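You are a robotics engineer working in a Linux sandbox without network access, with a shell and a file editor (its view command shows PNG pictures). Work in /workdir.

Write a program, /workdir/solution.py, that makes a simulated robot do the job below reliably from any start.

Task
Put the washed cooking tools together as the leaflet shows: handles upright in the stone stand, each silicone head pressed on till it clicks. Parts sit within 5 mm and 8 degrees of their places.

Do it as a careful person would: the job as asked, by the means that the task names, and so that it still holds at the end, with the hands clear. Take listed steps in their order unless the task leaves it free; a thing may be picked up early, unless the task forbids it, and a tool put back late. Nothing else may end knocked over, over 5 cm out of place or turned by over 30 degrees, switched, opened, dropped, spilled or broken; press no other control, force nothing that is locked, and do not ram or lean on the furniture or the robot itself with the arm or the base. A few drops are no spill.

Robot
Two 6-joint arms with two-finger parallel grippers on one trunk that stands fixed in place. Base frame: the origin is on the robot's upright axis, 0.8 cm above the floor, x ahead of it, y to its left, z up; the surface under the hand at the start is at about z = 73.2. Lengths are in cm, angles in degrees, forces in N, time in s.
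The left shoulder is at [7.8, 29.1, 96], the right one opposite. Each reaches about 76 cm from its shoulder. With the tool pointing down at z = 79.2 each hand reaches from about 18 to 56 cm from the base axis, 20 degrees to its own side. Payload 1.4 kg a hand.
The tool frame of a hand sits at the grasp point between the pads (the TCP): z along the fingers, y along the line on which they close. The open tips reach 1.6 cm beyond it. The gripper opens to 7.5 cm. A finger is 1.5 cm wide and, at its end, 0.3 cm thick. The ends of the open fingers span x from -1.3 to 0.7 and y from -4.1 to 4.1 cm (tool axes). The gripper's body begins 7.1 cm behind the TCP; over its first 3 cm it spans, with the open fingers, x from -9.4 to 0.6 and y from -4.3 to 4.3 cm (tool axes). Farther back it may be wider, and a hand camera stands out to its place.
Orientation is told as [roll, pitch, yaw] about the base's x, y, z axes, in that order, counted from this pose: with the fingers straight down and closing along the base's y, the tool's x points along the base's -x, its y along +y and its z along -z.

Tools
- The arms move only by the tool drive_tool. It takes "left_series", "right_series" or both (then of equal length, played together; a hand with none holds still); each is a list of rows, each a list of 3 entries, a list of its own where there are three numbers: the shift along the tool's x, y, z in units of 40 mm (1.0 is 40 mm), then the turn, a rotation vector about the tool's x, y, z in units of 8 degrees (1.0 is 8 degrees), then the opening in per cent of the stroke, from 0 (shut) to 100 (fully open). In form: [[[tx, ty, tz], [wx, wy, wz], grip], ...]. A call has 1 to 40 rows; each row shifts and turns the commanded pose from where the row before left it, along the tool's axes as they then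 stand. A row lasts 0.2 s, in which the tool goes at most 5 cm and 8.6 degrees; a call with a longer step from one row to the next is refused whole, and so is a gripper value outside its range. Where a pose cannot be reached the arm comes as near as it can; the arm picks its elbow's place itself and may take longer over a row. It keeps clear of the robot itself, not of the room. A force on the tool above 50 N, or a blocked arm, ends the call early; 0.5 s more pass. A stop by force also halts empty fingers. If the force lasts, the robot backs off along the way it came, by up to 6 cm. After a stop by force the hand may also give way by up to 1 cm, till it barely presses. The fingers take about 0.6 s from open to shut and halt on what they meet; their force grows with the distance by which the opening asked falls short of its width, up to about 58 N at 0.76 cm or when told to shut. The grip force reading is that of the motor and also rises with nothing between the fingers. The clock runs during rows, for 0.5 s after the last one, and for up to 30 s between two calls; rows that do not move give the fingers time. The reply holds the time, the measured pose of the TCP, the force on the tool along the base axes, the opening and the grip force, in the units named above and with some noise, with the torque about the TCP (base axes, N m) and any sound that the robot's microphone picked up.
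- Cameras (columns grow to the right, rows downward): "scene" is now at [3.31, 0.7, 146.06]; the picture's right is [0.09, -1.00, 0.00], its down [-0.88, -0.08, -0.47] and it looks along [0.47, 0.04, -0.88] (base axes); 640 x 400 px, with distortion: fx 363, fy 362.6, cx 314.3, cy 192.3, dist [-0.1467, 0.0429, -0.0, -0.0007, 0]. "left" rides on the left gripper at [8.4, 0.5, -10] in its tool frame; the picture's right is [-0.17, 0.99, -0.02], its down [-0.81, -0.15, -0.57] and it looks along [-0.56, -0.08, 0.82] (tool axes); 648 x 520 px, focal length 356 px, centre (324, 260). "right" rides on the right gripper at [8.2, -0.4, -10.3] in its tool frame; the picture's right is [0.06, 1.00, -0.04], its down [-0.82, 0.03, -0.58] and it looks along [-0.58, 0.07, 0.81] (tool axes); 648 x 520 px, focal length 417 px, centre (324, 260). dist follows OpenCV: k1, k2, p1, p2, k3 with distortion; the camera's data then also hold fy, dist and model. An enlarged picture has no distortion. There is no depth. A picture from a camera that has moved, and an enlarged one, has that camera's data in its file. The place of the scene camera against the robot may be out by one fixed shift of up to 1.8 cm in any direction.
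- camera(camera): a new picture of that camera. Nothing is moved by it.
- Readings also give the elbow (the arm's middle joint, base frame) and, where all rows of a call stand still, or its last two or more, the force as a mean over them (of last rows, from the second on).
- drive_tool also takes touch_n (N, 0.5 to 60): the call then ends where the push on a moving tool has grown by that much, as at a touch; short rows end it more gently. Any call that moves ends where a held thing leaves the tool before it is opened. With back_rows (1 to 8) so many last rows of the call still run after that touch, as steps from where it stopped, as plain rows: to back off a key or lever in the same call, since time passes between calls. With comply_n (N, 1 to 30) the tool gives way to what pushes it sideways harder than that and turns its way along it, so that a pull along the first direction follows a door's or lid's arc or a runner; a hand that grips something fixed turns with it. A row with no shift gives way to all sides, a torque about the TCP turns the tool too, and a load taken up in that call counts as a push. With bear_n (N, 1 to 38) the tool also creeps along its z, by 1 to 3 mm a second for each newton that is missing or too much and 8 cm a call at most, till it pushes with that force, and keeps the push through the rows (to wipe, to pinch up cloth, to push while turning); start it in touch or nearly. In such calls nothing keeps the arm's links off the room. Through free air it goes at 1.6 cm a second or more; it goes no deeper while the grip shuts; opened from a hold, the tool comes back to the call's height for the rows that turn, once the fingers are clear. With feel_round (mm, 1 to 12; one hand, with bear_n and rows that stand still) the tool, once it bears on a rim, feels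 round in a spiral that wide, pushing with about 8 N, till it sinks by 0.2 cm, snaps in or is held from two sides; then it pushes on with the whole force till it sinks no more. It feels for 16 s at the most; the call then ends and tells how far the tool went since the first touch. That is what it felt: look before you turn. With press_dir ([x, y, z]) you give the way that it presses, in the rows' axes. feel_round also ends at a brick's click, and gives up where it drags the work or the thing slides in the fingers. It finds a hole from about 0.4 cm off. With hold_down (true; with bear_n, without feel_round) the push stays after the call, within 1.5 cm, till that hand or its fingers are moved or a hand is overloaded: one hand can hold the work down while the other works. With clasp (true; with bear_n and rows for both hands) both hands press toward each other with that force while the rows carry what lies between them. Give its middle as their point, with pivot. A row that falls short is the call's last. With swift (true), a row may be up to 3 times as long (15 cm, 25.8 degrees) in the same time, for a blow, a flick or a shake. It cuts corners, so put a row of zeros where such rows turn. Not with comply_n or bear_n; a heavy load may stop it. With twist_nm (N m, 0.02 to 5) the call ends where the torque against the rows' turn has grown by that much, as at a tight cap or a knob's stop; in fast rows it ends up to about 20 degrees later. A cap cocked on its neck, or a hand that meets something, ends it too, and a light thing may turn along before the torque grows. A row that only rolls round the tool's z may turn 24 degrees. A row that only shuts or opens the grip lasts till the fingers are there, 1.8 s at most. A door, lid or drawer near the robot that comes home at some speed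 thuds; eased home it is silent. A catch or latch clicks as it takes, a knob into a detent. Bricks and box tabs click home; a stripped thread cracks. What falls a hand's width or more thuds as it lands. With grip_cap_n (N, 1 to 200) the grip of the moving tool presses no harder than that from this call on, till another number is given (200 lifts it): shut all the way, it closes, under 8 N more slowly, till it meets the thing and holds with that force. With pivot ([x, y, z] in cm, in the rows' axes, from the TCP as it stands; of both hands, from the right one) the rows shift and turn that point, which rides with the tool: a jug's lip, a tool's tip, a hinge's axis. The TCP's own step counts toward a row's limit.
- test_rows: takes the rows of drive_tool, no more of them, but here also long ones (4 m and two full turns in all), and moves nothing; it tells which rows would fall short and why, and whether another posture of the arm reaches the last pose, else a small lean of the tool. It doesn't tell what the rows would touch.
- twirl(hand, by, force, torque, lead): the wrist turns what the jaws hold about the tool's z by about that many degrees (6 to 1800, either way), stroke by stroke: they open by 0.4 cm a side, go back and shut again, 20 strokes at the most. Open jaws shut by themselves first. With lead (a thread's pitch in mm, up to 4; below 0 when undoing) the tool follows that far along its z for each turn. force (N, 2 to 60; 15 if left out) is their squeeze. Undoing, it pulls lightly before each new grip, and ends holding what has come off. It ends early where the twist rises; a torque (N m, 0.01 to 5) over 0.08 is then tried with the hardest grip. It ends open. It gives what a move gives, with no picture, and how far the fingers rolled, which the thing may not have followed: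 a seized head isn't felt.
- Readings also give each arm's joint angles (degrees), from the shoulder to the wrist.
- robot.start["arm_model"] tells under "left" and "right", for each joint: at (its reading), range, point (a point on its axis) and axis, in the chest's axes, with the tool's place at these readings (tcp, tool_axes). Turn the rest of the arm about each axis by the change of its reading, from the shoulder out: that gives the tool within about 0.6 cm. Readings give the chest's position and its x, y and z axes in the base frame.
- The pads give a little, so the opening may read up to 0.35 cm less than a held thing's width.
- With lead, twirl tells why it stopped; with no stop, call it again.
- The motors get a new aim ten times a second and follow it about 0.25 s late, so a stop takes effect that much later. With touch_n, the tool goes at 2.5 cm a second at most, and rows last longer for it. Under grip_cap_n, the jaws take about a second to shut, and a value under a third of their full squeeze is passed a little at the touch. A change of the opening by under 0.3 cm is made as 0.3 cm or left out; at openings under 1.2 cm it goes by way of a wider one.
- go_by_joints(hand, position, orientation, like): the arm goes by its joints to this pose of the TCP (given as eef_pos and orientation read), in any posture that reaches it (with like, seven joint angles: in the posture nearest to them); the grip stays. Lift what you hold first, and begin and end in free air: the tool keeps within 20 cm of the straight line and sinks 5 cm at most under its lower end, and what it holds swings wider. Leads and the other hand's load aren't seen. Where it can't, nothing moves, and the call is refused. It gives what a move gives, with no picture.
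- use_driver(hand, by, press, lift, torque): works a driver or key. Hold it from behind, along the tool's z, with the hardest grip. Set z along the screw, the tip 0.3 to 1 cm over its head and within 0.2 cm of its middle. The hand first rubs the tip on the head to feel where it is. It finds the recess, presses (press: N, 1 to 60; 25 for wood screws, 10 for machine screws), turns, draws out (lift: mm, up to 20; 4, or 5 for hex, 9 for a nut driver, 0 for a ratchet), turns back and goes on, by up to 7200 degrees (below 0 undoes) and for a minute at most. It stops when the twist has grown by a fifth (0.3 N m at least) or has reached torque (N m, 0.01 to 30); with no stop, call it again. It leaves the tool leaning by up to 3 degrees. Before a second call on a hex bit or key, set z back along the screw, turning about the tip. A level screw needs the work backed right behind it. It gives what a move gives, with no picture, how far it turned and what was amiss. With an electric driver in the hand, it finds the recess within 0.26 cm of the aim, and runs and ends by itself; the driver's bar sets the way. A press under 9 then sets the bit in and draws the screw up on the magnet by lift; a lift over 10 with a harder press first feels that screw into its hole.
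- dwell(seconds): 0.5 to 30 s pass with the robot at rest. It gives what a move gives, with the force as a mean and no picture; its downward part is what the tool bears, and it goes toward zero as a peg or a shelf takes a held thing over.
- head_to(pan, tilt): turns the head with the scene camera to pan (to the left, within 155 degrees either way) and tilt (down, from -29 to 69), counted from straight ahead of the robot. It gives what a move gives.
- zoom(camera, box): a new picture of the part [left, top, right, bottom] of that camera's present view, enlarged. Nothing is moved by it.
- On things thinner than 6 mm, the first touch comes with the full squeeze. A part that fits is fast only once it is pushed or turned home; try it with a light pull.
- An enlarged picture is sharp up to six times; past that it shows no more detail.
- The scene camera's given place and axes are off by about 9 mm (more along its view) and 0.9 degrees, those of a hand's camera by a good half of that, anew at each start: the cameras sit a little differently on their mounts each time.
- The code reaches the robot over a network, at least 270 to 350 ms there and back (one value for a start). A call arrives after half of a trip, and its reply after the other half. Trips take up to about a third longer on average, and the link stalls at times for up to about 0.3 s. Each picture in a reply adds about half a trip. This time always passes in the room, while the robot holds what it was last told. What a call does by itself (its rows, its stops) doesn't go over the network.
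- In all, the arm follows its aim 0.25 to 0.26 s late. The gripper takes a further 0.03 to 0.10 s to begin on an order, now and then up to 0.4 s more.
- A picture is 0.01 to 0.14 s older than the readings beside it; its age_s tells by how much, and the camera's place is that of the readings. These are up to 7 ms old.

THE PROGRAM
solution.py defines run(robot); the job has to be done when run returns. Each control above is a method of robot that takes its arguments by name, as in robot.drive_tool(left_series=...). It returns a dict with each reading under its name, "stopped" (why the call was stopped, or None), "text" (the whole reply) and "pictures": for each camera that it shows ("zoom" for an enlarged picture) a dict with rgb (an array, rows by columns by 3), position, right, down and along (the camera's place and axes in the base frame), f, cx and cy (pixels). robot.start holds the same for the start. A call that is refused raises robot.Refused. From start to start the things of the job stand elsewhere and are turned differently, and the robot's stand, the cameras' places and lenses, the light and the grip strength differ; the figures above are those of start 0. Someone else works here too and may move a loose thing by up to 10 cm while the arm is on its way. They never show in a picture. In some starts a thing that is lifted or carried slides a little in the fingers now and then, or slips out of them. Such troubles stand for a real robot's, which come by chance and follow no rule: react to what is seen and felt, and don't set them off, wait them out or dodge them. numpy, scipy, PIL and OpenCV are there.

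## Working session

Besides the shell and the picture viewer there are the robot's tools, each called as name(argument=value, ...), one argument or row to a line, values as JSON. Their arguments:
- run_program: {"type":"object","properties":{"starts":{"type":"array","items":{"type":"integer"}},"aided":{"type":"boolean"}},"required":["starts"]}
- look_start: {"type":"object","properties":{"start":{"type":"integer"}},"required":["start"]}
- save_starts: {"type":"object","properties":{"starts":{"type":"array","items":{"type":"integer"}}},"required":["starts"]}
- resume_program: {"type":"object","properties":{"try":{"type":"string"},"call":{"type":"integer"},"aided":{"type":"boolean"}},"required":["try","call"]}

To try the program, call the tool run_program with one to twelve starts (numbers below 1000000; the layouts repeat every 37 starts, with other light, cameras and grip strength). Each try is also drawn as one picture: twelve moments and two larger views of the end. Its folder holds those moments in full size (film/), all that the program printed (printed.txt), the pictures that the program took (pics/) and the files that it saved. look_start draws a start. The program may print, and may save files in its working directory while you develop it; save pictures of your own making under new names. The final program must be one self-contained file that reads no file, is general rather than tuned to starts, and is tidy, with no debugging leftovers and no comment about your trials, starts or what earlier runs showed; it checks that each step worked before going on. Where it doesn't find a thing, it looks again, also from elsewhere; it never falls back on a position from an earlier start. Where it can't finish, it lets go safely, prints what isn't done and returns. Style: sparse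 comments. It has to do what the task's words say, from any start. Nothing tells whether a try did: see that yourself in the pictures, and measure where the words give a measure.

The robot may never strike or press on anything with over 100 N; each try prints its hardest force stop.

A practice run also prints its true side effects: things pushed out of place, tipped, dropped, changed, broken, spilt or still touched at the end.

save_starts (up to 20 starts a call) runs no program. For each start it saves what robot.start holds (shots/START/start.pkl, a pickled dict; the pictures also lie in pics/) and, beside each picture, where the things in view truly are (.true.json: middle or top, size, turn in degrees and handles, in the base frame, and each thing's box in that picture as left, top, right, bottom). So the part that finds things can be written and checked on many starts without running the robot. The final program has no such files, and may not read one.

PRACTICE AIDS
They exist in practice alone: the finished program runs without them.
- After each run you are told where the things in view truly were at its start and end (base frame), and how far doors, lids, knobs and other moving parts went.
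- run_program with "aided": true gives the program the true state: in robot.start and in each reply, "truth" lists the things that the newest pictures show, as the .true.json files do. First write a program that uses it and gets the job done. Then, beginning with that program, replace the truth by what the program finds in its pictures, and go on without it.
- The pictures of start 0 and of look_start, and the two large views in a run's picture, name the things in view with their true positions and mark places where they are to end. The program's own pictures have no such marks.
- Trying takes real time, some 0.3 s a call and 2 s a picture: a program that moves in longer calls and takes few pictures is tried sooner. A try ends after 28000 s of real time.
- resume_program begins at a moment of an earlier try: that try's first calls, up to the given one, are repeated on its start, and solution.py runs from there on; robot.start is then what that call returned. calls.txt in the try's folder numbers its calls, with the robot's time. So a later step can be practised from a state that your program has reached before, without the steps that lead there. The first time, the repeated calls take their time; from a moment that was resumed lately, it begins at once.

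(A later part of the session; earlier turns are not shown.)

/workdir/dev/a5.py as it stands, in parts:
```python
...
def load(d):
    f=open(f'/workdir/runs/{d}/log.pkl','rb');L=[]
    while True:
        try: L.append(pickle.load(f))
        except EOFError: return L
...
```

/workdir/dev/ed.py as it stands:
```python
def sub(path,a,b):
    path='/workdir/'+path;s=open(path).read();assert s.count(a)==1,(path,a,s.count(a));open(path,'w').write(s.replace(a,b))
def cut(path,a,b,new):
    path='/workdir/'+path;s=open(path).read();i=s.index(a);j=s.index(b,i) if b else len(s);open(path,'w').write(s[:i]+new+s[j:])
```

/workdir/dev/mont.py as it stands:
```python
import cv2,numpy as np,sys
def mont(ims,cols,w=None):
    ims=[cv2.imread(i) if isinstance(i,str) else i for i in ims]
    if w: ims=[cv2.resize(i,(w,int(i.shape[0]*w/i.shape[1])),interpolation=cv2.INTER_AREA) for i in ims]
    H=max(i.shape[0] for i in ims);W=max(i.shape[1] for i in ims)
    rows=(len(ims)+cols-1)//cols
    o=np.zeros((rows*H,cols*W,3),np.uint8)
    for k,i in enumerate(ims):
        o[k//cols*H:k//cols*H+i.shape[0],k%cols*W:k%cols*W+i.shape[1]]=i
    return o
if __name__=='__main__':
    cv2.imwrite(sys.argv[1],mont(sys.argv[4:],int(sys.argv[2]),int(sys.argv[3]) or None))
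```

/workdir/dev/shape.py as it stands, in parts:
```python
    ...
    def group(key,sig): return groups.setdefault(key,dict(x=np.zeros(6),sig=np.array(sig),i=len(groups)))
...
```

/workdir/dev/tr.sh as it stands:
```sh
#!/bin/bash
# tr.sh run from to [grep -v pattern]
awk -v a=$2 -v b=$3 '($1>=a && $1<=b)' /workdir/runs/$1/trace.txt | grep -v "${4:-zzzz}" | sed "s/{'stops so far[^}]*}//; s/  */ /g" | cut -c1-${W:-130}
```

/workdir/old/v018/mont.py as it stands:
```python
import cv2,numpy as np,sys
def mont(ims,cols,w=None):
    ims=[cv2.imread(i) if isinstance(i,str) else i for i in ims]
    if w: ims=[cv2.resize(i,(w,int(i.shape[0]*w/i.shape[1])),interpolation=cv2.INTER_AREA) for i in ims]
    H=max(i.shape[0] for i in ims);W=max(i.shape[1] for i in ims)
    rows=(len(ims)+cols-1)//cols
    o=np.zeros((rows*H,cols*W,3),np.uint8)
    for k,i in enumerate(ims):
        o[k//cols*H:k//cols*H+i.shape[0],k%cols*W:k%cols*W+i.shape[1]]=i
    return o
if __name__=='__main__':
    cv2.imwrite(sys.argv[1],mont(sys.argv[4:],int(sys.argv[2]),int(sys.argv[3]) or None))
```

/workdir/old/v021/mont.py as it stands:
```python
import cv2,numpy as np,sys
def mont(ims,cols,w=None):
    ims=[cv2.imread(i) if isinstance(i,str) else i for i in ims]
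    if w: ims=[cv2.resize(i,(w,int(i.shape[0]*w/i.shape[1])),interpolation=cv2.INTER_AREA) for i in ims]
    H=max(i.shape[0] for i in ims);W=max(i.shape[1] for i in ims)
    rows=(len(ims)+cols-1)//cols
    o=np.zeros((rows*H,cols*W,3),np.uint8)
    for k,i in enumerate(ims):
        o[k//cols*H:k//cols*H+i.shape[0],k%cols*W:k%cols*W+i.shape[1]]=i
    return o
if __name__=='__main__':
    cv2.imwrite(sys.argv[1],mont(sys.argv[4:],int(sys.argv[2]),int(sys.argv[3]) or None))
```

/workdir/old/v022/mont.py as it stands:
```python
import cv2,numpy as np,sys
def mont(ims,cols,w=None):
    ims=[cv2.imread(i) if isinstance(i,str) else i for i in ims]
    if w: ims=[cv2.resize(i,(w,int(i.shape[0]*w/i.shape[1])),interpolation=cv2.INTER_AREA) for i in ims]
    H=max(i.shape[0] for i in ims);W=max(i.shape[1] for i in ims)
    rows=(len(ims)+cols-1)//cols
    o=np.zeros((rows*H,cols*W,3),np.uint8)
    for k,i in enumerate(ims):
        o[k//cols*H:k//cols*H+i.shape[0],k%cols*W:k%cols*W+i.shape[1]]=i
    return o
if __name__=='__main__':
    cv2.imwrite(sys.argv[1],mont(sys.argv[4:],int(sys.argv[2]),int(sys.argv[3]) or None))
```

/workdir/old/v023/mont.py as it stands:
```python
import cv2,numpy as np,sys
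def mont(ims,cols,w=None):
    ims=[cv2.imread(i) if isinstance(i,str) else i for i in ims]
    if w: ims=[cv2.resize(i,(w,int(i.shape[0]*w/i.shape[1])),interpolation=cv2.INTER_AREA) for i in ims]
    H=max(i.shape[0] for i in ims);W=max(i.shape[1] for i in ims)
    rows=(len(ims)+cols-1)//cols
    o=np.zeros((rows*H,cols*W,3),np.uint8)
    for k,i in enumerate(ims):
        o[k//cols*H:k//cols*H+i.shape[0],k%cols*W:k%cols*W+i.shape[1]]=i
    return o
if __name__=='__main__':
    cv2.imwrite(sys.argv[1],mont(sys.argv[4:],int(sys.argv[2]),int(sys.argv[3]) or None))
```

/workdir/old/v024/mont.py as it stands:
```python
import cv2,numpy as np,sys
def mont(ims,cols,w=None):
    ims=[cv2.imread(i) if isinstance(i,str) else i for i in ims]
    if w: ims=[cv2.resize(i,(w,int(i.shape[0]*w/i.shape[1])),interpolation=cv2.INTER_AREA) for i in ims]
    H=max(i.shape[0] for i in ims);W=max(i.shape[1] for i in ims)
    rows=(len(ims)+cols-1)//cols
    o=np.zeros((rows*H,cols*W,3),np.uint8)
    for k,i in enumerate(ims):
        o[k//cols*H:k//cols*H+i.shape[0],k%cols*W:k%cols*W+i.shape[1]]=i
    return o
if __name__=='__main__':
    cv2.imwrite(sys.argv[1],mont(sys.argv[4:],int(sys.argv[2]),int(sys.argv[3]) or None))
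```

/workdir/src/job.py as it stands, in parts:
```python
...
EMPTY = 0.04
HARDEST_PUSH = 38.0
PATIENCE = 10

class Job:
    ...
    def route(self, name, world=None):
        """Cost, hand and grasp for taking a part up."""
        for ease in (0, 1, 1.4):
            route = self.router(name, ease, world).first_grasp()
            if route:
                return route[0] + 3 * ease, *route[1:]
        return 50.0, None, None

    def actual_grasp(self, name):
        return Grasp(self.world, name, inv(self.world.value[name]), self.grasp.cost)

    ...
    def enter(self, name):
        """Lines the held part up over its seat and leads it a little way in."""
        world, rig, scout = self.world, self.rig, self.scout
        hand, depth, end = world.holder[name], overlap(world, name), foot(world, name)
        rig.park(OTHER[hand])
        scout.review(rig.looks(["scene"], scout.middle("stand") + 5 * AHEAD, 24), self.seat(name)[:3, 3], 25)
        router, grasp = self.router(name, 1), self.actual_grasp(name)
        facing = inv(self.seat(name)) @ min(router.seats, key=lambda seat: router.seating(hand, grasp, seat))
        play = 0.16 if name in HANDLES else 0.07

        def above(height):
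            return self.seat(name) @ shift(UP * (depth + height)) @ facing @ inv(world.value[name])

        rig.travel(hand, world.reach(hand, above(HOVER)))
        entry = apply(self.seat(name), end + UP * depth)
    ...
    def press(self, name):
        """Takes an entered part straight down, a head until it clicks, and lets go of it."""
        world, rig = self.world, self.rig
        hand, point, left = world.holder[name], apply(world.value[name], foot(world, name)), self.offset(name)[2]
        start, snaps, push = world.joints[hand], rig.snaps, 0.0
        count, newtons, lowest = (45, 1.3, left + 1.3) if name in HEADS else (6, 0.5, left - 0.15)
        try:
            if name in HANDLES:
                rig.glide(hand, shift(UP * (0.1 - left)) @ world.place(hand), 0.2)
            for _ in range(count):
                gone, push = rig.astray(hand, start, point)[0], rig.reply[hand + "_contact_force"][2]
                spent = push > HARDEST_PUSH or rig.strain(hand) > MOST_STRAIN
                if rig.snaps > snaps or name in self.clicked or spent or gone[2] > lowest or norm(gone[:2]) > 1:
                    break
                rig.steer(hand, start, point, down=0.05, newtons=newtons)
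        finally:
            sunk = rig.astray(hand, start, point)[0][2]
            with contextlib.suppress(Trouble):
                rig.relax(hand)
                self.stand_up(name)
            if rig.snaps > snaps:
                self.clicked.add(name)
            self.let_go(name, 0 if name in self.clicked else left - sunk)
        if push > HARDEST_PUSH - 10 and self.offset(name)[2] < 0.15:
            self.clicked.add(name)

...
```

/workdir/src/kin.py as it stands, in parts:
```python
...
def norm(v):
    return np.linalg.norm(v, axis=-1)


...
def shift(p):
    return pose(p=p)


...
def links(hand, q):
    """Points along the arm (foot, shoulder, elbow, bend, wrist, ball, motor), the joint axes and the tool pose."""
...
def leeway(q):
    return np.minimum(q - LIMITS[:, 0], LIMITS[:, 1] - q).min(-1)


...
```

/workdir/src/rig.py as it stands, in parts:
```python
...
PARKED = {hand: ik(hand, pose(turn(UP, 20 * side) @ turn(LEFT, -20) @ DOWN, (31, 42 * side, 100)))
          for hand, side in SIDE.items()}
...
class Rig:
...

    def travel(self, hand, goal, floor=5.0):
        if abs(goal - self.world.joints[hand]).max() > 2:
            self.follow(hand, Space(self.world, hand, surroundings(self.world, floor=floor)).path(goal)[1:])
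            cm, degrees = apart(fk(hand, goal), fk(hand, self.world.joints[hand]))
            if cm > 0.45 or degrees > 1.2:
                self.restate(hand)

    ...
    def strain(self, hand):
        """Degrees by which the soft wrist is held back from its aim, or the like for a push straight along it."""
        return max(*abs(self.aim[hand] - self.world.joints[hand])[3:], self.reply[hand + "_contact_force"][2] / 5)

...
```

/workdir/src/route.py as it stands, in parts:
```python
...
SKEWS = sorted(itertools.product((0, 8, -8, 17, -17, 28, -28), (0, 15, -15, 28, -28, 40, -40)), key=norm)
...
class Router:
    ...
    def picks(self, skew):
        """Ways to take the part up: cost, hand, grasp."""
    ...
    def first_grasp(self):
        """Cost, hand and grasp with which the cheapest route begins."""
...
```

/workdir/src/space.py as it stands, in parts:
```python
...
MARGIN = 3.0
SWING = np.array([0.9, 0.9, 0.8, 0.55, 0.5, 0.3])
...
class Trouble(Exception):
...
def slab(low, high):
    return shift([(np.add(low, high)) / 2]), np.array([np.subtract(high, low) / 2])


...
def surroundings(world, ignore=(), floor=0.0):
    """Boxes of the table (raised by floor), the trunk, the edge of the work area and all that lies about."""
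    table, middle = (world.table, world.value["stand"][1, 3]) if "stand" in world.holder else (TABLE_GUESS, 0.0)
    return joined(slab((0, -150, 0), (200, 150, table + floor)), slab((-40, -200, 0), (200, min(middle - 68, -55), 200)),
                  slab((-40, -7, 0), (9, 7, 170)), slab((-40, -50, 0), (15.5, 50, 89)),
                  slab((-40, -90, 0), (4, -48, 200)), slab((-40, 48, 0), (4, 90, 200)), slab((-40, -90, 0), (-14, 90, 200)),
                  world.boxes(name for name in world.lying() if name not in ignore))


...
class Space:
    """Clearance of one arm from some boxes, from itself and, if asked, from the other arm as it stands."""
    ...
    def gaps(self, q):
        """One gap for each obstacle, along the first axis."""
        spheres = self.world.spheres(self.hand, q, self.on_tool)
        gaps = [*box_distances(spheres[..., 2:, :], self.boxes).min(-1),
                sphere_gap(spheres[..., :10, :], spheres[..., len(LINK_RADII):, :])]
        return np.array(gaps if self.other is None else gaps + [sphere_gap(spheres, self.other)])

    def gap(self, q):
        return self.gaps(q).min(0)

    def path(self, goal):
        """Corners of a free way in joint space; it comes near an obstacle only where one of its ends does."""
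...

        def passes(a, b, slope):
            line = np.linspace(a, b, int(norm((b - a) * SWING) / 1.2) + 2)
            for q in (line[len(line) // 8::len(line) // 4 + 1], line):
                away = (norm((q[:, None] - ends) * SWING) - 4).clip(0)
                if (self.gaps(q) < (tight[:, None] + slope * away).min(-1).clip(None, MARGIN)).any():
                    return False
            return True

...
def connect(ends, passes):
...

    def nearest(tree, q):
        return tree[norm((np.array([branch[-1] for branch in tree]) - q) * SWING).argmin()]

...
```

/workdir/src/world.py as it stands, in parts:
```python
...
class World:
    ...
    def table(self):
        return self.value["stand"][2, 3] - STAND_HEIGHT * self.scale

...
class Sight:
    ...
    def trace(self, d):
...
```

```bash
cd /workdir && export OMP_NUM_THREADS=1; python - <<'EOF'
import sys;sys.path[:0]=['dev']
from ed import *
sub('src/space.py','slab((-40, -90, 0), (-14, 90, 200))','slab((-40, -90, 0), (-19, 90, 200))')
cut('src/space.py','        def passes(a, b, slope):','    def nearest(tree, q):','''        def passes(a, b, slope, margin):
            line = np.linspace(a, b, int(norm((b - a) * SWING) / 1.2) + 2)
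            for q in (line[len(line) // 8::len(line) // 4 + 1], line):
                away = (norm((q[:, None] - ends) * SWING) - 4).clip(0)
                if (self.gaps(q) < (tight[:, None] + slope * away).min(-1).clip(None, margin)).any():
                    return False
            return True

        lifts = [ik(self.hand, shift(np.outer(np.arange(3, 19, 3), UP)) @ T) for T in fk(self.hand, ends)]
        for slope, margin in ((0.3, MARGIN), (0.12, MARGIN), (0.03, MARGIN), (0.03, MARGIN / 3)):
            test = functools.partial(passes, slope=slope, margin=margin)
            corners = list(ends) if test(*ends) else connect(ends, lifts, test)
            if corners:
                return corners
        raise Trouble(f"no free way for the {self.hand} arm")


def connect(ends, lifts, passes):
    """Grows a tree from each end, first straight up and then at random, until the two meet."""
    low = np.maximum(ends.min(0) - [30, 35, 35, 70, 70, 70], LIMITS[:, 0] + 9)
    high = np.minimum(ends.max(0) + [30, 25, 25, 70, 70, 70], LIMITS[:, 1] - 9)
    trees = [[[end]] for end in ends]
    for tree, lift in zip(trees, lifts):
        for q in lift:
            if leeway(q) > 3 and passes(tree[-1][-1], q):
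                tree.append(tree[-1] + [q])

''')
sub('src/rig.py','''    def travel(self, hand, goal, floor=5.0):
''','''    def travel(self, hand, goal, floor=5.0):
        if leeway(goal) < 0:
            raise Trouble(f"the {hand} arm does not reach")
''')
sub('src/job.py','router, grasp = self.router(name, 1), self.actual_grasp(name)','router, grasp = self.router(name, 1.5), self.actual_grasp(name)')
cut('src/job.py','''        """Cost, hand and grasp for taking a part up."""''','    def actual_grasp','''        """Cost, hand and grasp for taking a part up: to its seat or, failing that, to a better place on the table."""
        for ease in (0, 1, 1.4):
            router = self.router(name, ease, world)
            route = router.first_grasp()
            if route:
                return route[0] + 3 * ease, *route[1:]
        return next(((50, hand, grasp) for _, hand, grasp in router.picks(SKEWS[0])), (60, None, None))

''')
EOF
cat > dev/p1.py <<'EOF'
import sys;sys.path[:0]=['/workdir/src','/workdir/dev']
from mock2 import *
for st,h in (('024_start47_684','right'),('024_start52_266','left')):
    w,hole,aim,grasp=pickle.load(open('view/st_%s.pkl'%st,'rb'))
    sp=Space(w,h,surroundings(w,floor=7))
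    for i in range(4):
        t=time.time();c=sp.path(PARKED[h]);q=np.vstack([np.linspace(a,b,20) for a,b in zip(c,c[1:])]);print(len(c),'%.1fs'%(time.time()-t),Space(w,h,surroundings(w)).gap(q).min().round(1),links(h,q)[0][:,2,0].min().round())
EOF
python dev/p1.py; W=150 dev/tr.sh 024_start46 214 232 "LEAN\|AT \|fit [sbpgy]\|fit handle [234]"; echo; W=150 dev/tr.sh 024_start49 383 394 "LEAN\|AT \|fit [sbhgy]"; echo;  W=130 dev/tr.sh 024_start56 417 426 "LEAN\|AT \|fit [sbhgy]"; grep -n "TAKE.*pink" runs/024_start56/trace.txt
```

```text
3 3.2s 1.1 -5.0
3 2.6s 1.1 -7.0
4 2.5s 2.4 -5.0
3 2.7s 1.1 -7.0
3 2.7s 0.7 5.0
4 1.9s 0.7 5.0
4 2.5s 0.7 5.0
4 2.7s 0.7 5.0
 214 375 . r 2 [ 46.2 -16.9 91.4] lag [-0.18 0.26 -0.2 -0.16 -0.03 -0.2 ] F [-2.2, 0.0, 0.2] g 2.23 
 215 376 . r 2 [ 46.2 -16.9 91.5] lag [-0.22 0.31 -0.01 -0.39 -0.12 -0.15] F [-3.4, 0.0, 0.2] g 1.68 
 215 376 GRIP width 1.83 read 1.68 force 52
 216 377 . l 2 [47.2 -7.2 89.3] lag [ 0.24 -0.18 0.59 -0.79 0.52 -0.04] F [4.1, -4.6, -1.2] g 3.38 
 217 379 . l 5 [45. -5.9 91.2] lag [ 0.11 -0.35 0.71 -0.19 0.25 0.31] F [3.2, -3.2, -1.6] g 3.38 
 220 379 fit handle 1 r108:0.78 l110:0.95 S4
 220 379 HOLD [-0.24 0.03 -0.26] [-0.5 -1.3 -0.8]
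 220 379 PASS_ON handle 1
 220 379 ENTER handle 1
 221 386 . l 19 [ 31.1 42.1 100. ] lag [-0.14 -0.26 0.32 0.08 -0.34 0.14] F [2.6, 1.7, 1.2] g 3.38 GAP 2.8 2.8@0 6.0 
 222 386 fit leaflet s166:1.00 S2
 223 391 . r 17 [57.8 -5.9 94.4] lag [-0.02 0.28 -0.3 0.38 -0.27 0.13] F [1.6, 2.0, 1.1] g 1.68 GAP 7.6 2.6@16 2.6 
 223 391 WATCH left
 224 396 . l 21 [56.2 10.2 91.1] lag [ 0.06 0.07 0.48 -0.39 -0.36 -0.59] F [-1.7, -0.1, 2.0] g 7.46 GAP 6.0 3.6@20 3.6 
 227 396 fit handle 1 r104:0.85 s106:1.00 l156:0.98 S9
 227 396 HOLD [ 0.09 0.02 -0.5 ] [-0.3 -5.8 -0.7]
 227 396 MISS handle 1 [0.2 0.52 5.67] [ 4.5 -0.5 -0.3] doubt 0.042
 227 396 TROUBLE handle 1 has slid in the fingers
 227 396 WITHDRAW
 228 399 . r 2 [57.8 -5.8 94.3] lag [-0.04 0.17 -0.1 0.22 -0.19 0.23] F [-5.7, -3.3, -1.5] g 1.68 
 228 399 CATCH_UP
 232 399 PASS_ON handle 1

 384 647 fit pink r146:0.97 s90:0.99 l136:0.90 S7
 384 647 HOLD [ 0.2 0.01 -0.03] [-2.1 0.1 -1.6]
 384 647 PASS_ON pink
 384 647 ENTER pink
 385 655 . l 22 [ 30.9 41.9 100.1] lag [-0.22 0.4 -0.21 0.02 -0.05 0.35] F [-2.1, -2.7, -2.7] g 4.95 GAP 2.5 2.5@0 5.9 
 387 660 . r 16 [ 46.9 21.2 103.4] lag [-0.07 0.21 -0.39 0.08 0.03 0.05] F [-3.4, -5.4, -2.5] g 6.0 GAP 7.4 2.4@15 2.4 
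 387 660 WATCH left
 388 664 . l 13 [35.7 34.4 99.9] lag [-0.15 0.24 -0.02 -0.06 -0.8 -0.4 ] F [-2.3, -4.7, 0.2] g 7.45 GAP 5.9 4.9@12 4.9 
 391 664 fit pink r143:1.00 l108:0.92 S4
 391 664 HOLD [ 0.18 0. -0.04] [-1.9 -0.2 -1. ]
 391 664 MISS pink [-0.13 -0.28 4.29] [-0.4 0. -1.7] doubt 0.047
 391 664 TROUBLE pink has slid in the fingers
 391 664 WITHDRAW
 392 668 . r 2 [ 46.9 21.2 103.4] lag [-0.07 0.04 -0.01 -0.15 -0.06 -0.01] F [-2.2, -3.3, -1.8] g 6.03 
 392 668 CATCH_UP

 417 626 . r 1 [33. -2.3 97.1] lag [-0.04 0.28 0.29 0.6 -0.14 -0.21] F [-2.4, -2.5, 4.0] g 0.61 
 418 627 . r 1 [32.9 -2.4 96.9] lag [-0.02 0.23 0.22 0.63 -0.1 -0.21] F [3.1, 2.4, 7.5] g 0.61 
 419 628 . r 1 [33. -2.4 96.7] lag [ 0.07 0.11 0.28 0.71 -0.05 -0.19] F [2.7, 3.1, 6.3] g 0.61 
 420 629 . r 1 [32.9 -2.4 96.5] lag [ 0.06 0.24 -0.07 1.02 -0.12 -0.22] F [3.2, 3.0, 7.3] g 0.61 {'heard': 'snap'} 
 421 631 . r 2 [33. -2.4 96.5] lag [-0.04 0.19 -0.19 0.26 0.01 0.03] F [-0.8, -0.3, 0.6] g 0.61 
 421 631 STAND_UP pink
 421 631 LET_GO pink
 422 632 . r 2 [33. -2.4 96.6] lag [ 0.01 0.14 -0.06 0.17 -0. -0.01] F [-0.5, 0.6, 0.4] g 2.41 
 423 635 . r 7 [ 31.4 -2.8 102.2] lag [ 0.06 -0.24 -0.03 0.21 0.29 0.34] F [-0.1, -1.1, -1.2] g 2.41 
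 426 635 fit pink r165:0.98 s91:0.99 l170:0.99 S13
 426 635 MISS pink [ 0. -0. 0.55] [ 0.1 -0.5 0.1] doubt 0.036
 426 635 TROUBLE pink is not home yet
 426 635 WITHDRAW
 426 635 CATCH_UP
493: 371   572 TAKE right pink t6.7/15d
595: 433   648 TAKE right pink t5.7/30d
```

```bash
cd /workdir && W=130 dev/tr.sh 024_start56 406 416 "LEAN\|AT \|fit [sbhgy]"; echo;  W=130 dev/tr.sh 024_start56 427 456 "LEAN\|AT \|fit [sbhgy]"; python dev/mont.py view/a.jpg 1 1400 runs/024_start56/fits/0426_pink.jpg; ls runs/024_start56/fits | grep pink | tr '\n' ' '
```

```text
 406 616 . r 1 [33. -2.3 97.8] lag [ 0.05 -0.03 -0.06 0.09 0.2 -0.2 ] F [3.0, 3.0, 1.8] g 0.61 
 409 616 fit pink r118:0.99 s77:0.94 l131:0.99 S3
 409 616 HOLD [-0.32 0.01 0.02] [0.9 2.1 1.3]
 409 616 MISS pink [ 0.05 -0.01 1.84] [-0.7 -0.3 -0.8] doubt 0.043
 409 616 PRESS pink
 410 619 . r 1 [32.9 -2.4 97.7] lag [ 0.1 0.31 -0.52 0.53 0.21 -0.15] F [3.8, 3.7, 4.0] g 0.61 
 411 620 . r 1 [32.9 -2.4 97.6] lag [ 0.02 0.37 -0.36 0.54 0.05 -0.16] F [0.7, 0.9, 2.1] g 0.61 
 412 621 . r 1 [33. -2.4 97.6] lag [ 0.07 0.25 -0.03 0.44 0.08 -0.15] F [-0.7, -0.7, 2.3] g 0.61 
 413 622 . r 1 [32.9 -2.4 97.4] lag [ 0.09 0.2 -0.06 0.48 0.1 -0.1 ] F [-2.2, -2.6, 0.6] g 0.61 
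 414 623 . r 1 [32.9 -2.4 97.4] lag [ 0.08 0.33 -0.05 0.45 0.04 -0.18] F [0.0, 0.4, 4.0] g 0.61 
 415 624 . r 1 [32.9 -2.4 97.2] lag [ 0.05 0.38 -0.09 0.56 0.02 -0.13] F [2.7, 2.3, 5.6] g 0.61 
 416 625 . r 1 [33. -2.4 97.2] lag [ 0.06 0.45 -0.03 0.69 -0. -0.18] F [0.0, 0.1, 6.0] g 0.61 

 430 635 fit pink s84:1.00 s63:0.93 s81:0.98 S3
 430 635 GRIP_AGAIN pink
 431 643 . l 17 [31.2 41.9 99.9] lag [-0.08 -0.39 0.11 0.15 0.39 -0.26] F [0.0, 0.1, -0.5] g 7.5 GAP 4.2 4.2@0 5.8 
 432 647 . r 14 [ 30.8 -41.9 99.9] lag [ 0.1 0.23 -0.47 -0.05 -0.1 -0.46] F [2.8, -1.2, 1.9] g 2.41 GAP 2.1 2.1@0 6.1 
 433 648 . r 2 [ 30.8 -41.9 99.9] lag [ 0.18 0.21 -0.39 -0.14 0.1 -0.2 ] F [2.1, 0.2, -0.1] g 2.7 
 433 648 TAKE right pink t5.7/30d
 434 652 . r 14 [ 29.9 -3. 100.6] lag [ 0. 0.34 -0.5 0.66 0.25 0.33] F [-1.3, -2.8, -1.0] g 2.7 GAP 6.1 1.2@12 1.2 
 435 652 fit pink r165:0.98 S8
 436 654 . r 3 [ 30.2 -3.1 100.9] lag [-0.12 -0.45 0.02 -0.21 -0.25 -0.39] F [-0.1, 0.3, -2.1] g 2.7 
 437 656 . r 6 [32. -2.6 97.7] lag [-0.13 0.18 -0.15 -0.12 -0.27 -0.57] F [0.5, 0.8, 0.9] g 2.7 
 438 656 fit pink r167:1.00 S4
 439 658 . r 2 [32.3 -2.6 97.2] lag [-0.11 0.06 0.14 -0.29 -0.17 -0.4 ] F [-1.5, -0.3, 1.4] g 2.7 
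 440 659 . r 2 [32.6 -2.5 96.6] lag [-0.1 0.02 -0.01 -0.2 -0.33 -0.43] F [0.8, 2.2, 0.0] g 2.7 
 441 660 . r 2 [32.9 -2.5 96.2] lag [-0.12 0.19 -0.03 -0.27 -0.44 -0.7 ] F [-1.4, -0.2, 2.5] g 2.7 
 442 661 . r 2 [33.2 -2.4 95.6] lag [-0.2 0.1 0.06 -0.28 -0.48 -0.44] F [-1.5, 1.9, 3.5] g 2.7 
 443 663 . r 2 [33.2 -2.4 95.5] lag [-0.18 0.19 -0.34 0.09 -0.39 -0.4 ] F [1.3, 2.9, -0.1] g 1.31 
 444 664 . r 2 [33.2 -2.4 95.5] lag [-0.21 0.09 -0.23 0.04 -0.45 -0.18] F [0.2, 0.5, 0.6] g 0.77 
 444 664 GRIP width 0.94 read 0.77 force 60
 444 664 PRESS pink
 444 664 STAND_UP pink
 444 664 LET_GO pink
 445 666 . r 2 [33.2 -2.4 95.4] lag [-0.11 0.14 -0.39 0.21 -0.36 -0.15] F [1.7, 2.1, 1.4] g 2.57 
 446 668 . r 8 [ 30.1 -3.1 100.9] lag [-0.01 -0.17 -0.26 0.42 0.33 0.24] F [0.7, 0.3, -1.4] g 2.57 
 448 668 fit pink r163:0.96 s28:0.96 S7
 448 668 MISS pink [ 0. -0. 0.32] [ 0.1 -0.6 0.7] doubt 0.036
 448 668 PICK green
 449 673 . r 15 [ 31. -42. 100.] lag [-0.1 0.2 -0.32 0.34 -0.22 -0.38] F [2.5, 0.4, 0.8] g 2.57 GAP 1.5 1.5@0 6.1 
 451 676 . r 2 [ 31. -42. 99.9] lag [ 0.12 0.25 -0.4 0.44 0.17 -0.18] F [0.1, 0.2, -1.4] g 2.16 
 451 676 TAKE right green t6.7/30d
 452 680 . r 14 [ 31.9 -22.2 87.2] lag [-0.04 0.02 -0.07 0.04 0.48 0.2 ] F [0.4, -0.5, 0.6] g 2.16 GAP 6.1 1.7@13 1.7 
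 455 683 . r 7 [ 32.9 -23.8 83.9] lag [-0.26 0.05 -0.02 0.04 0.27 -0.48] F [-0.4, 0.0, 2.7] g 2.16 
0048_pink.jpg 0370_pink.jpg 0374_pink.jpg 0378_pink.jpg 0388_pink.jpg 0394_pink.jpg 0400_pink.jpg 0409_pink.jpg 0426_pink.jpg 0430_pink.jpg 0435_pink.jpg 0438_pink.jpg 0448_pink.jpg 0693_pink.jpg 
```

View /workdir/view/a.jpg

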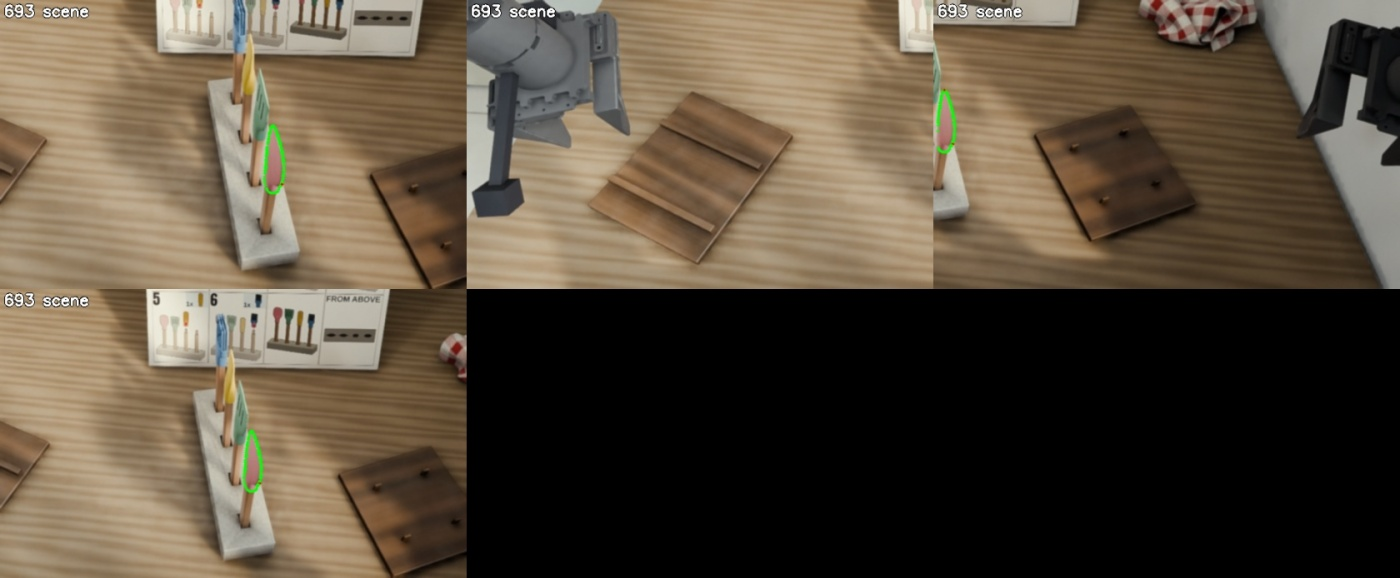

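```bash
cd /workdir && cat > dev/p3.py <<'EOF'
import glob,re,sys
import numpy as np
for f in sorted(sum([glob.glob('runs/%s*/trace.txt'%a) for a in sys.argv[1:]],[])):
    o=[];F=None;lg=False
    for l in open(f):
        if "'snap'" in l: F=float(re.search(r'F \[.*?, .*?, (.*?)\]',l).group(1))
        if 'LET_GO' in l and 'handle' not in l: lg=True
        if lg and 'MISS' in l:
            lg=False;m=re.search(r'MISS (\w+) \[(.*?)\]',l);o.append('%s %s %.2f'%(m.group(1)[0],F,float(m.group(2).split()[2])));F=None
    print(f[5:-10],' | '.join(o))
EOF
python dev/p3.py 018 021 022 024; python dev/mont.py view/a.jpg 1 1400 runs/024_start56/fits/0693_pink.jpg; ls runs/024_start56/film | tail -3; ls runs/024_start56/pics | tail -30 | grep -v json | tr '\n' ' '
```

```text
018_start10 p 16.6 -0.01 | g 9.6 0.13 | y 7.9 0.07 | b 16.7 -0.07
018_start11 p 8.6 -0.01 | g 4.0 -0.02 | y 7.8 -0.08 | b 9.8 0.10
018_start12 p 17.7 0.15 | g None 1.16 | g 18.8 0.13 | y 19.6 0.00 | b 18.5 -0.02
018_start13 p 21.0 0.11 | g 21.0 0.03 | y 21.3 0.03 | b 21.7 -0.08
018_start14 p 21.8 0.02 | g 22.7 -0.03 | y 19.8 -0.03 | b 20.3 -0.01
018_start4 p 23.0 -0.04 | g 20.4 -0.05 | y 18.6 0.00 | b 22.3 -0.10
018_start8 p 12.3 0.02 | g 11.7 0.04 | y 19.2 0.00 | b 19.8 0.08
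018_start9 p None 0.81 | p 19.4 0.06 | g 21.3 0.06 | y 21.7 -0.04 | b 19.3 0.06
021_start15 p 17.6 0.10 | g 15.2 0.08 | y 15.2 0.05 | b 19.6 0.15
021_start16 p 22.6 0.01 | g 22.0 -0.02 | y 21.8 -0.03 | b 18.7 -0.03
021_start17 p 18.4 0.02 | g 16.1 0.09 | y 13.4 0.00 | b 20.6 0.07
021_start18 p 18.6 -0.00 | g 19.8 -0.10 | y 17.5 -0.02 | b 16.8 -0.02
021_start19 p 8.8 -0.05 | g 8.7 0.05
021_start38 p 10.2 0.07 | g 12.0 -0.04 | y 14.9 0.07 | b 19.6 0.01
021_start39 p 19.7 0.02 | g 18.0 0.04 | y 23.1 0.06 | b 22.0 0.02
021_start40 p 19.8 0.06 | g 19.4 -0.05 | y 19.4 0.01
022_start15 p 12.2 0.06 | g 8.5 0.09 | y 19.7 0.05 | b 12.7 0.08 | p None 0.05
022_start19 p 6.6 0.07 | g 8.9 -0.01 | y 9.3 0.10
022_start40 p 22.0 -0.01 | g 19.9 0.06 | y 19.4 0.03 | b 25.2 -0.06
022_start41 p 12.6 0.02 | g 7.3 0.00 | y 11.5 0.02 | b 16.6 -0.04 | y None -0.02
022_start42 p 7.8 0.10 | g 7.2 -0.02 | y 6.7 0.08 | b 10.8 -0.01 | p None -0.01
022_start43 p 16.9 0.12 | g 21.5 0.04 | y 21.3 -0.01 | b 15.9 0.10 | y None -0.04
022_start44 p 17.1 0.00
022_start45 p 9.2 0.05 | g 7.2 0.04 | y 11.8 -0.04 | b 11.6 0.09 | p None 0.03
024_start46 p 17.9 0.01 | g 15.9 0.07 | y 20.7 -0.02 | b 21.0 -0.10
024_start47 p 5.9 0.13 | g 12.3 0.04 | y 10.2 0.04
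024_start48 p 18.5 0.30 | g 14.3 0.12 | y 20.7 -0.19 | b 23.6 -0.02
024_start49 p 20.8 0.08 | g 22.1 0.06 | y 22.6 -0.02 | b 22.1 0.01
024_start50 p 10.3 -0.00 | g 8.7 0.05 | y 15.0 0.02 | b 12.9 -0.08
024_start51 p 6.7 -0.00 | g 6.7 0.02 | y 6.9 -0.04 | b 9.2 0.01
024_start52 p 12.0 0.05 | g 5.2 0.07 | y 16.5 0.06 | b 13.8 0.01
024_start53 p 9.4 0.09 | g 10.1 0.04 | y 15.8 -0.02 | b 19.8 -0.03
024_start54 p 6.5 0.07 | g 7.4 0.03 | y 8.5 0.11 | b 10.1 0.10
024_start55 p 5.1 0.11 | g 3.8 0.11 | y 6.5 -0.09 | b 4.5 0.13
024_start56 p 7.3 0.55 | p None 0.32 | g 5.2 0.14 | y 6.9 0.07 | b 10.9 -0.01
024_start76 p 7.5 0.00 | g 13.4 0.00 | y 16.6 -0.00 | b 16.0 -0.01
09_799s.png
10_886s.png
11_991s.png
703_zoom.png 704_zoom.png 706_left.png 707_zoom.png 708_zoom.png 714_left.png 715_zoom.png 716_zoom.png 734_left.png 735_zoom.png 736_zoom.png 740_zoom.png 741_zoom.png 742_zoom.png 743_zoom.png 
```

```bash
cd /workdir && python - <<'EOF'
import sys;sys.path[:0]=['dev']
from ed import *
sub('src/job.py','HARDEST_PUSH = 38.0\n','FIRM_PUSH, HARDEST_PUSH = 13.0, 38.0\n')
sub('src/job.py','''                spent = push > HARDEST_PUSH or rig.strain(hand) > MOST_STRAIN
                if rig.snaps > snaps or name in self.clicked or spent or gone[2] > lowest or norm(gone[:2]) > 1:
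''','''                enough = FIRM_PUSH if rig.snaps > snaps or name in self.clicked else HARDEST_PUSH
                if push > enough or rig.strain(hand) > MOST_STRAIN or gone[2] > lowest or norm(gone[:2]) > 1:
''')
EOF
dev/snap.sh 025; python -c "
import sys;sys.path[:0]=['src'];import job"
```

```text
(no output)
```

run_program(
  starts=[47,20,21,22,23,24,25,26],
)

```text
start 47: the program ran to its end; ended at 1140 s after 721 calls; force stops 0; side effects: none; picture: runs/025_start47/film.png
truly, at the start (base frame, cm): stone utensil stand middle [36.8, -12.4, 76.5], turned -78.0 degrees; beech handle middle [45.8, 32.5, 77.2], turned -115.0 degrees; beech handle middle [44.7, 26.6, 77.2], turned -118.0 degrees; beech handle middle [42.4, 20.5, 77.2], turned -96.0 degrees; beech handle middle [41.6, 16.6, 77.2], turned -93.0 degrees; pink spatula head middle [40.9, -44.0, 80.5], turned 90.0 degrees; green turner head middle [34.3, -35.3, 80.6], turned -92.0 degrees; yellow scraper head middle [48.9, -41.9, 75.9], turned 86.0 degrees; blue brush head middle [28.5, -31.5, 75.7], turned 4.0 degrees; ribbed drying board middle [43.5, 24.0, 75.5], turned -107.0 degrees; pegged drying board middle [38.7, -40.0, 75.8], turned -92.0 degrees
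truly, at the end (base frame, cm): stone utensil stand middle [36.8, -12.4, 76.5], turned -78.0 degrees; beech handle middle [34.4, -1.9, 84.6], turned 103.0 degrees; beech handle middle [36.1, -9.0, 84.6], turned -78.0 degrees; beech handle middle [37.6, -16.0, 84.6], turned -79.0 degrees; beech handle middle [39.0, -23.1, 84.6], turned -78.0 degrees; pink spatula head middle [34.4, -1.9, 96.1], turned 103.0 degrees; green turner head middle [36.1, -8.9, 96.2], turned -78.0 degrees; yellow scraper head middle [37.6, -16.0, 96.1], turned 102.0 degrees; blue brush head middle [39.0, -23.1, 95.6], turned 103.0 degrees; pegged drying board middle [38.7, -40.0, 75.8], turned -92.0 degrees; ribbed drying board middle [43.5, 24.2, 75.5], turned -107.0 degrees
Setback: not where it was: yellow
Setback: the left arm does not reach
Setback: the fingers met something short of yellow
All four tools are put together.
calls 721 pics 274 robot 1137.2 real 1525 cpu 146

start 20: the program ran to its end; ended at 1054 s after 740 calls; force stops 0; side effects: none; picture: runs/025_start20/film.png
truly, at the start (base frame, cm): stone utensil stand middle [53.9, 8.8, 76.3], turned -151.0 degrees; beech handle middle [46.4, 48.5, 76.9], turned -47.0 degrees; beech handle middle [49.1, 44.0, 76.9], turned -42.0 degrees; beech handle middle [51.8, 40.3, 76.9], turned -50.0 degrees; beech handle middle [55.6, 36.8, 76.9], turned -49.0 degrees; pink spatula head middle [54.2, -26.4, 80.3], turned 106.0 degrees; green turner head middle [45.2, -20.0, 80.4], turned -90.0 degrees; yellow scraper head middle [54.4, -16.3, 76.0], turned -134.0 degrees; blue brush head middle [40.5, -34.0, 75.7], turned -157.0 degrees; pegged drying board middle [49.6, -24.5, 75.6], turned -90.0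 degrees; ribbed drying board middle [51.7, 41.9, 75.3], turned -49.0 degrees
truly, at the end (base frame, cm): stone utensil stand middle [53.9, 8.8, 76.3], turned -151.0 degrees; beech handle middle [50.8, 7.1, 84.4], turned -151.0 degrees; beech handle middle [44.6, 3.6, 84.4], turned -151.0 degrees; beech handle middle [63.3, 14.1, 84.4], turned -152.0 degrees; beech handle middle [57.0, 10.5, 84.4], turned -151.0 degrees; pink spatula head middle [44.6, 3.6, 95.8], turned -152.0 degrees; green turner head middle [50.8, 7.2, 95.8], turned -151.0 degrees; yellow scraper head middle [57.0, 10.5, 95.7], turned -152.0 degrees; blue brush head middle [63.4, 14.0, 95.2], turned -153.0 degrees; ribbed drying board middle [51.7, 41.9, 75.3], turned -49.0 degrees; pegged drying board middle [49.8, -24.6, 75.6], turned -92.0 degrees
Setback: blue could not be brought to its seat as it was held
All four tools are put together.
calls 740 pics 267 robot 1052.4 real 1413 cpu 83

start 21: the program ran to its end; ended at 1036 s after 678 calls; force stops 0; side effects: none; picture: runs/025_start21/film.png
truly, at the start (base frame, cm): stone utensil stand middle [54.9, 10.0, 76.3], turned 106.0 degrees; beech handle middle [49.0, 54.3, 77.0], turned -91.0 degrees; beech handle middle [48.4, 50.2, 77.0], turned -87.0 degrees; beech handle middle [46.8, 44.2, 77.0], turned -97.0 degrees; beech handle middle [48.9, 38.8, 77.0], turned -86.0 degrees; pink spatula head middle [56.1, -20.0, 80.1], turned 89.0 degrees; green turner head middle [47.6, -11.3, 80.2], turned -91.0 degrees; yellow scraper head middle [43.2, -12.9, 76.0], turned -176.0 degrees; blue brush head middle [61.2, -24.0, 76.0], turned 27.0 degrees; ribbed drying board middle [48.2, 47.5, 75.4], turned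 -93.0 degrees; pegged drying board middle [51.8, -15.7, 75.6], turned -91.0 degrees
truly, at the end (base frame, cm): stone utensil stand middle [54.9, 10.0, 76.3], turned 106.0 degrees; beech handle middle [52.0, 20.1, 84.1], turned 106.0 degrees; beech handle middle [57.7, 0.1, 84.1], turned -77.0 degrees; beech handle middle [53.9, 13.3, 84.1], turned 106.0 degrees; beech handle middle [55.8, 6.7, 84.1], turned 106.0 degrees; pink spatula head middle [57.7, 0.1, 95.1], turned -77.0 degrees; green turner head middle [55.8, 6.7, 95.2], turned -75.0 degrees; yellow scraper head middle [53.9, 13.3, 95.1], turned 105.0 degrees; blue brush head middle [52.1, 20.0, 94.6], turned 106.0 degrees; ribbed drying board middle [48.2, 47.5, 75.4], turned -93.0 degrees; pegged drying board middle [51.9, -15.6, 75.6], turned -90.0 degrees
All four tools are put together.
calls 678 pics 255 robot 1034.0 real 1431 cpu 75

start 22: the program ran to its end; ended at 1062 s after 755 calls; force stops 0; side effects: none; picture: runs/025_start22/film.png
truly, at the start (base frame, cm): stone utensil stand middle [43.9, 13.6, 76.6], turned -105.0 degrees; beech handle middle [43.3, 54.4, 77.3], turned -89.0 degrees; beech handle middle [43.2, 48.6, 77.3], turned -74.0 degrees; beech handle middle [46.2, 45.1, 77.3], turned -71.0 degrees; beech handle middle [48.3, 38.8, 77.3], turned -68.0 degrees; pink spatula head middle [51.7, -19.3, 80.7], turned 112.0 degrees; green turner head middle [43.2, -12.5, 80.8], turned -83.0 degrees; yellow scraper head middle [46.7, -6.1, 75.7], turned 80.0 degrees; blue brush head middle [40.5, -26.3, 76.3], turned -13.0 degrees; ribbed drying board middle [45.4, 46.6, 75.6], turned -73.0 degrees; pegged drying board middle [48.3, -16.6, 75.9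], turned -83.0 degrees
truly, at the end (base frame, cm): stone utensil stand middle [43.9, 13.6, 76.6], turned -105.0 degrees; beech handle middle [40.9, 2.7, 85.0], turned -105.0 degrees; beech handle middle [44.9, 17.2, 85.0], turned -105.0 degrees; beech handle middle [42.8, 10.0, 85.0], turned -105.0 degrees; beech handle middle [46.7, 24.3, 85.0], turned -106.0 degrees; pink spatula head middle [40.9, 2.7, 96.9], turned -106.0 degrees; green turner head middle [42.8, 10.0, 96.9], turned -104.0 degrees; yellow scraper head middle [44.9, 17.2, 96.9], turned -105.0 degrees; blue brush head middle [46.8, 24.3, 96.3], turned -106.0 degrees; ribbed drying board middle [45.4, 46.6, 75.6], turned -73.0 degrees; pegged drying board middle [48.6, -16.6, 75.9], turned -83.0 degrees
Setback: yellow is not home yet
All four tools are put together.
calls 755 pics 264 robot 1059.6 real 1384 cpu 79

start 23: the program ran to its end; ended at 1003 s after 666 calls; force stops 0; side effects: none; picture: runs/025_start23/film.png
truly, at the start (base frame, cm): stone utensil stand middle [49.9, 3.5, 76.0], turned 139.0 degrees; beech handle middle [58.1, 52.4, 76.8], turned -93.0 degrees; beech handle middle [57.2, 48.8, 76.8], turned -90.0 degrees; beech handle middle [56.7, 43.3, 76.8], turned -99.0 degrees; beech handle middle [56.9, 36.7, 76.8], turned -93.0 degrees; pink spatula head middle [50.6, -21.4, 79.7], turned 99.0 degrees; green turner head middle [41.5, -16.4, 79.7], turned -71.0 degrees; yellow scraper head middle [46.4, -29.6, 75.1], turned 100.0 degrees; blue brush head middle [45.1, -17.2, 75.8], turned -14.0 degrees; pegged drying board middle [46.8, -19.0, 75.3], turned -71.0 degrees; ribbed drying board middle [57.4, 45.5, 75.1], turned -99.0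 degrees
truly, at the end (base frame, cm): stone utensil stand middle [49.9, 3.5, 76.0], turned 139.0 degrees; beech handle middle [42.3, 10.0, 83.5], turned -40.0 degrees; beech handle middle [47.3, 5.6, 83.5], turned -41.0 degrees; beech handle middle [52.4, 1.2, 83.5], turned 139.0 degrees; beech handle middle [57.4, -3.1, 83.5], turned 140.0 degrees; pink spatula head middle [57.4, -3.1, 94.2], turned 140.0 degrees; green turner head middle [52.3, 1.2, 94.2], turned -41.0 degrees; yellow scraper head middle [47.3, 5.6, 94.2], turned 140.0 degrees; blue brush head middle [42.3, 10.0, 93.7], turned 142.0 degrees; ribbed drying board middle [57.4, 45.5, 75.1], turned -99.0 degrees; pegged drying board middle [46.8, -19.0, 75.3], turned -71.0 degrees
All four tools are put together.
calls 666 pics 249 robot 1000.6 real 1323 cpu 106

start 24: the program ran to its end; ended at 898 s after 613 calls; force stops 0; side effects: none; picture: runs/025_start24/film.png
truly, at the start (base frame, cm): stone utensil stand middle [42.8, -10.9, 75.7], turned 39.0 degrees; beech handle middle [44.7, 35.4, 76.4], turned -96.0 degrees; beech handle middle [45.3, 31.6, 76.4], turned -93.0 degrees; beech handle middle [43.9, 27.5, 76.4], turned -90.0 degrees; beech handle middle [44.4, 23.2, 76.4], turned -81.0 degrees; pink spatula head middle [49.3, -43.8, 79.9], turned 107.0 degrees; green turner head middle [40.3, -33.7, 80.0], turned -85.0 degrees; yellow scraper head middle [42.3, -48.7, 75.0], turned -127.0 degrees; blue brush head middle [37.2, -29.8, 75.4], turned -88.0 degrees; pegged drying board middle [45.5, -38.1, 75.0], turned -85.0 degrees; ribbed drying board middle [44.3, 29.7, 74.6], turned -90.0 degrees
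truly, at the end (base frame, cm): stone utensil stand middle [42.8, -10.9, 75.7], turned 39.0 degrees; beech handle middle [45.8, -8.5, 84.3], turned -142.0 degrees; beech handle middle [39.8, -13.3, 84.3], turned -145.0 degrees; beech handle middle [51.7, -3.7, 84.3], turned -141.0 degrees; beech handle middle [33.9, -17.9, 84.3], turned -140.0 degrees; pink spatula head middle [51.7, -3.7, 96.4], turned -141.0 degrees; green turner head middle [45.8, -8.5, 96.6], turned 38.0 degrees; yellow scraper head middle [39.8, -13.3, 96.4], turned 35.0 degrees; blue brush head middle [34.0, -18.0, 95.8], turned 41.0 degrees; pegged drying board middle [45.5, -38.1, 75.0], turned -85.0 degrees; ribbed drying board middle [44.3, 29.7, 74.6], turned -90.0 degrees
All four tools are put together.
calls 613 pics 225 robot 895.5 real 1174 cpu 77

start 25: the program ran to its end; ended at 1091 s after 727 calls; force stops 0; side effects: none; picture: runs/025_start25/film.png
truly, at the start (base frame, cm): stone utensil stand middle [48.9, 10.0, 75.7], turned 83.0 degrees; beech handle middle [41.8, 51.1, 76.3], turned 133.0 degrees; beech handle middle [44.7, 46.7, 76.3], turned 118.0 degrees; beech handle middle [49.3, 43.3, 76.3], turned -57.0 degrees; beech handle middle [50.4, 39.4, 76.3], turned -51.0 degrees; pink spatula head middle [54.3, -22.9, 79.4], turned 89.0 degrees; green turner head middle [46.1, -14.4, 79.4], turned -91.0 degrees; yellow scraper head middle [42.7, -15.3, 75.4], turned 176.0 degrees; blue brush head middle [52.7, -15.8, 75.5], turned 32.0 degrees; pegged drying board middle [50.2, -18.7, 75.0], turned -91.0 degrees; ribbed drying board middle [47.2, 46.5, 74.8], turned -61.0 degrees
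truly, at the end (base frame, cm): stone utensil stand middle [48.9, 10.0, 75.7], turned 83.0 degrees; beech handle middle [48.6, 6.7, 83.1], turned 83.0 degrees; beech handle middle [47.7, 0.1, 83.1], turned -99.0 degrees; beech handle middle [49.3, 13.3, 83.1], turned -96.0 degrees; beech handle middle [50.2, 19.9, 83.1], turned -97.0 degrees; pink spatula head middle [47.7, 0.1, 93.8], turned 81.0 degrees; green turner head middle [48.6, 6.7, 93.8], turned -99.0 degrees; yellow scraper head middle [49.3, 13.3, 93.7], turned -95.0 degrees; blue brush head middle [50.1, 19.9, 93.3], turned 86.0 degrees; ribbed drying board middle [47.2, 46.5, 74.8], turned -61.0 degrees; pegged drying board middle [51.2, -18.5, 75.0], turned -91.0 degrees
Setback: stopped in row 6 (right hand): the held thing left the tool
Setback: yellow has slid in the fingers
All four tools are put together.
calls 727 pics 278 robot 1088.9 real 1463 cpu 95

start 26: the program ran to its end; ended at 1018 s after 678 calls; force stops 0; side effects: none; picture: runs/025_start26/film.png
truly, at the start (base frame, cm): stone utensil stand middle [43.5, 7.3, 76.4], turned -37.0 degrees; beech handle middle [47.7, 43.5, 77.2], turned 91.0 degrees; beech handle middle [48.9, 37.6, 77.2], turned 100.0 degrees; beech handle middle [47.9, 31.6, 77.0], turned -80.0 degrees; beech handle middle [52.3, 27.6, 77.1], turned 91.0 degrees; pink spatula head middle [45.0, -29.7, 80.2], turned -93.0 degrees; green turner head middle [36.9, -19.6, 80.3], turned -99.0 degrees; yellow scraper head middle [43.4, -14.8, 75.8], turned 155.0 degrees; blue brush head middle [39.9, -34.4, 76.1], turned -23.0 degrees; pegged drying board middle [40.5, -24.5, 75.8], turned -99.0 degrees; ribbed drying board middle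 [49.8, 35.4, 75.5], turned -80.0 degrees
truly, at the end (base frame, cm): stone utensil stand middle [43.5, 7.3, 76.4], turned -37.0 degrees; beech handle middle [46.2, 5.2, 84.1], turned 144.0 degrees; beech handle middle [40.9, 9.4, 84.1], turned 143.0 degrees; beech handle middle [51.7, 1.2, 84.1], turned -37.0 degrees; beech handle middle [35.4, 13.5, 84.1], turned 143.0 degrees; pink spatula head middle [51.7, 1.2, 95.0], turned -38.0 degrees; green turner head middle [46.2, 5.2, 95.1], turned -36.0 degrees; yellow scraper head middle [40.9, 9.4, 95.0], turned 143.0 degrees; blue brush head middle [35.4, 13.4, 94.5], turned 144.0 degrees; pegged drying board middle [40.5, -24.5, 75.8], turned -99.0 degrees; ribbed drying board middle [49.8, 35.4, 75.5], turned -80.0 degrees
All four tools are put together.
calls 678 pics 253 robot 1015.5 real 1327 cpu 93
```

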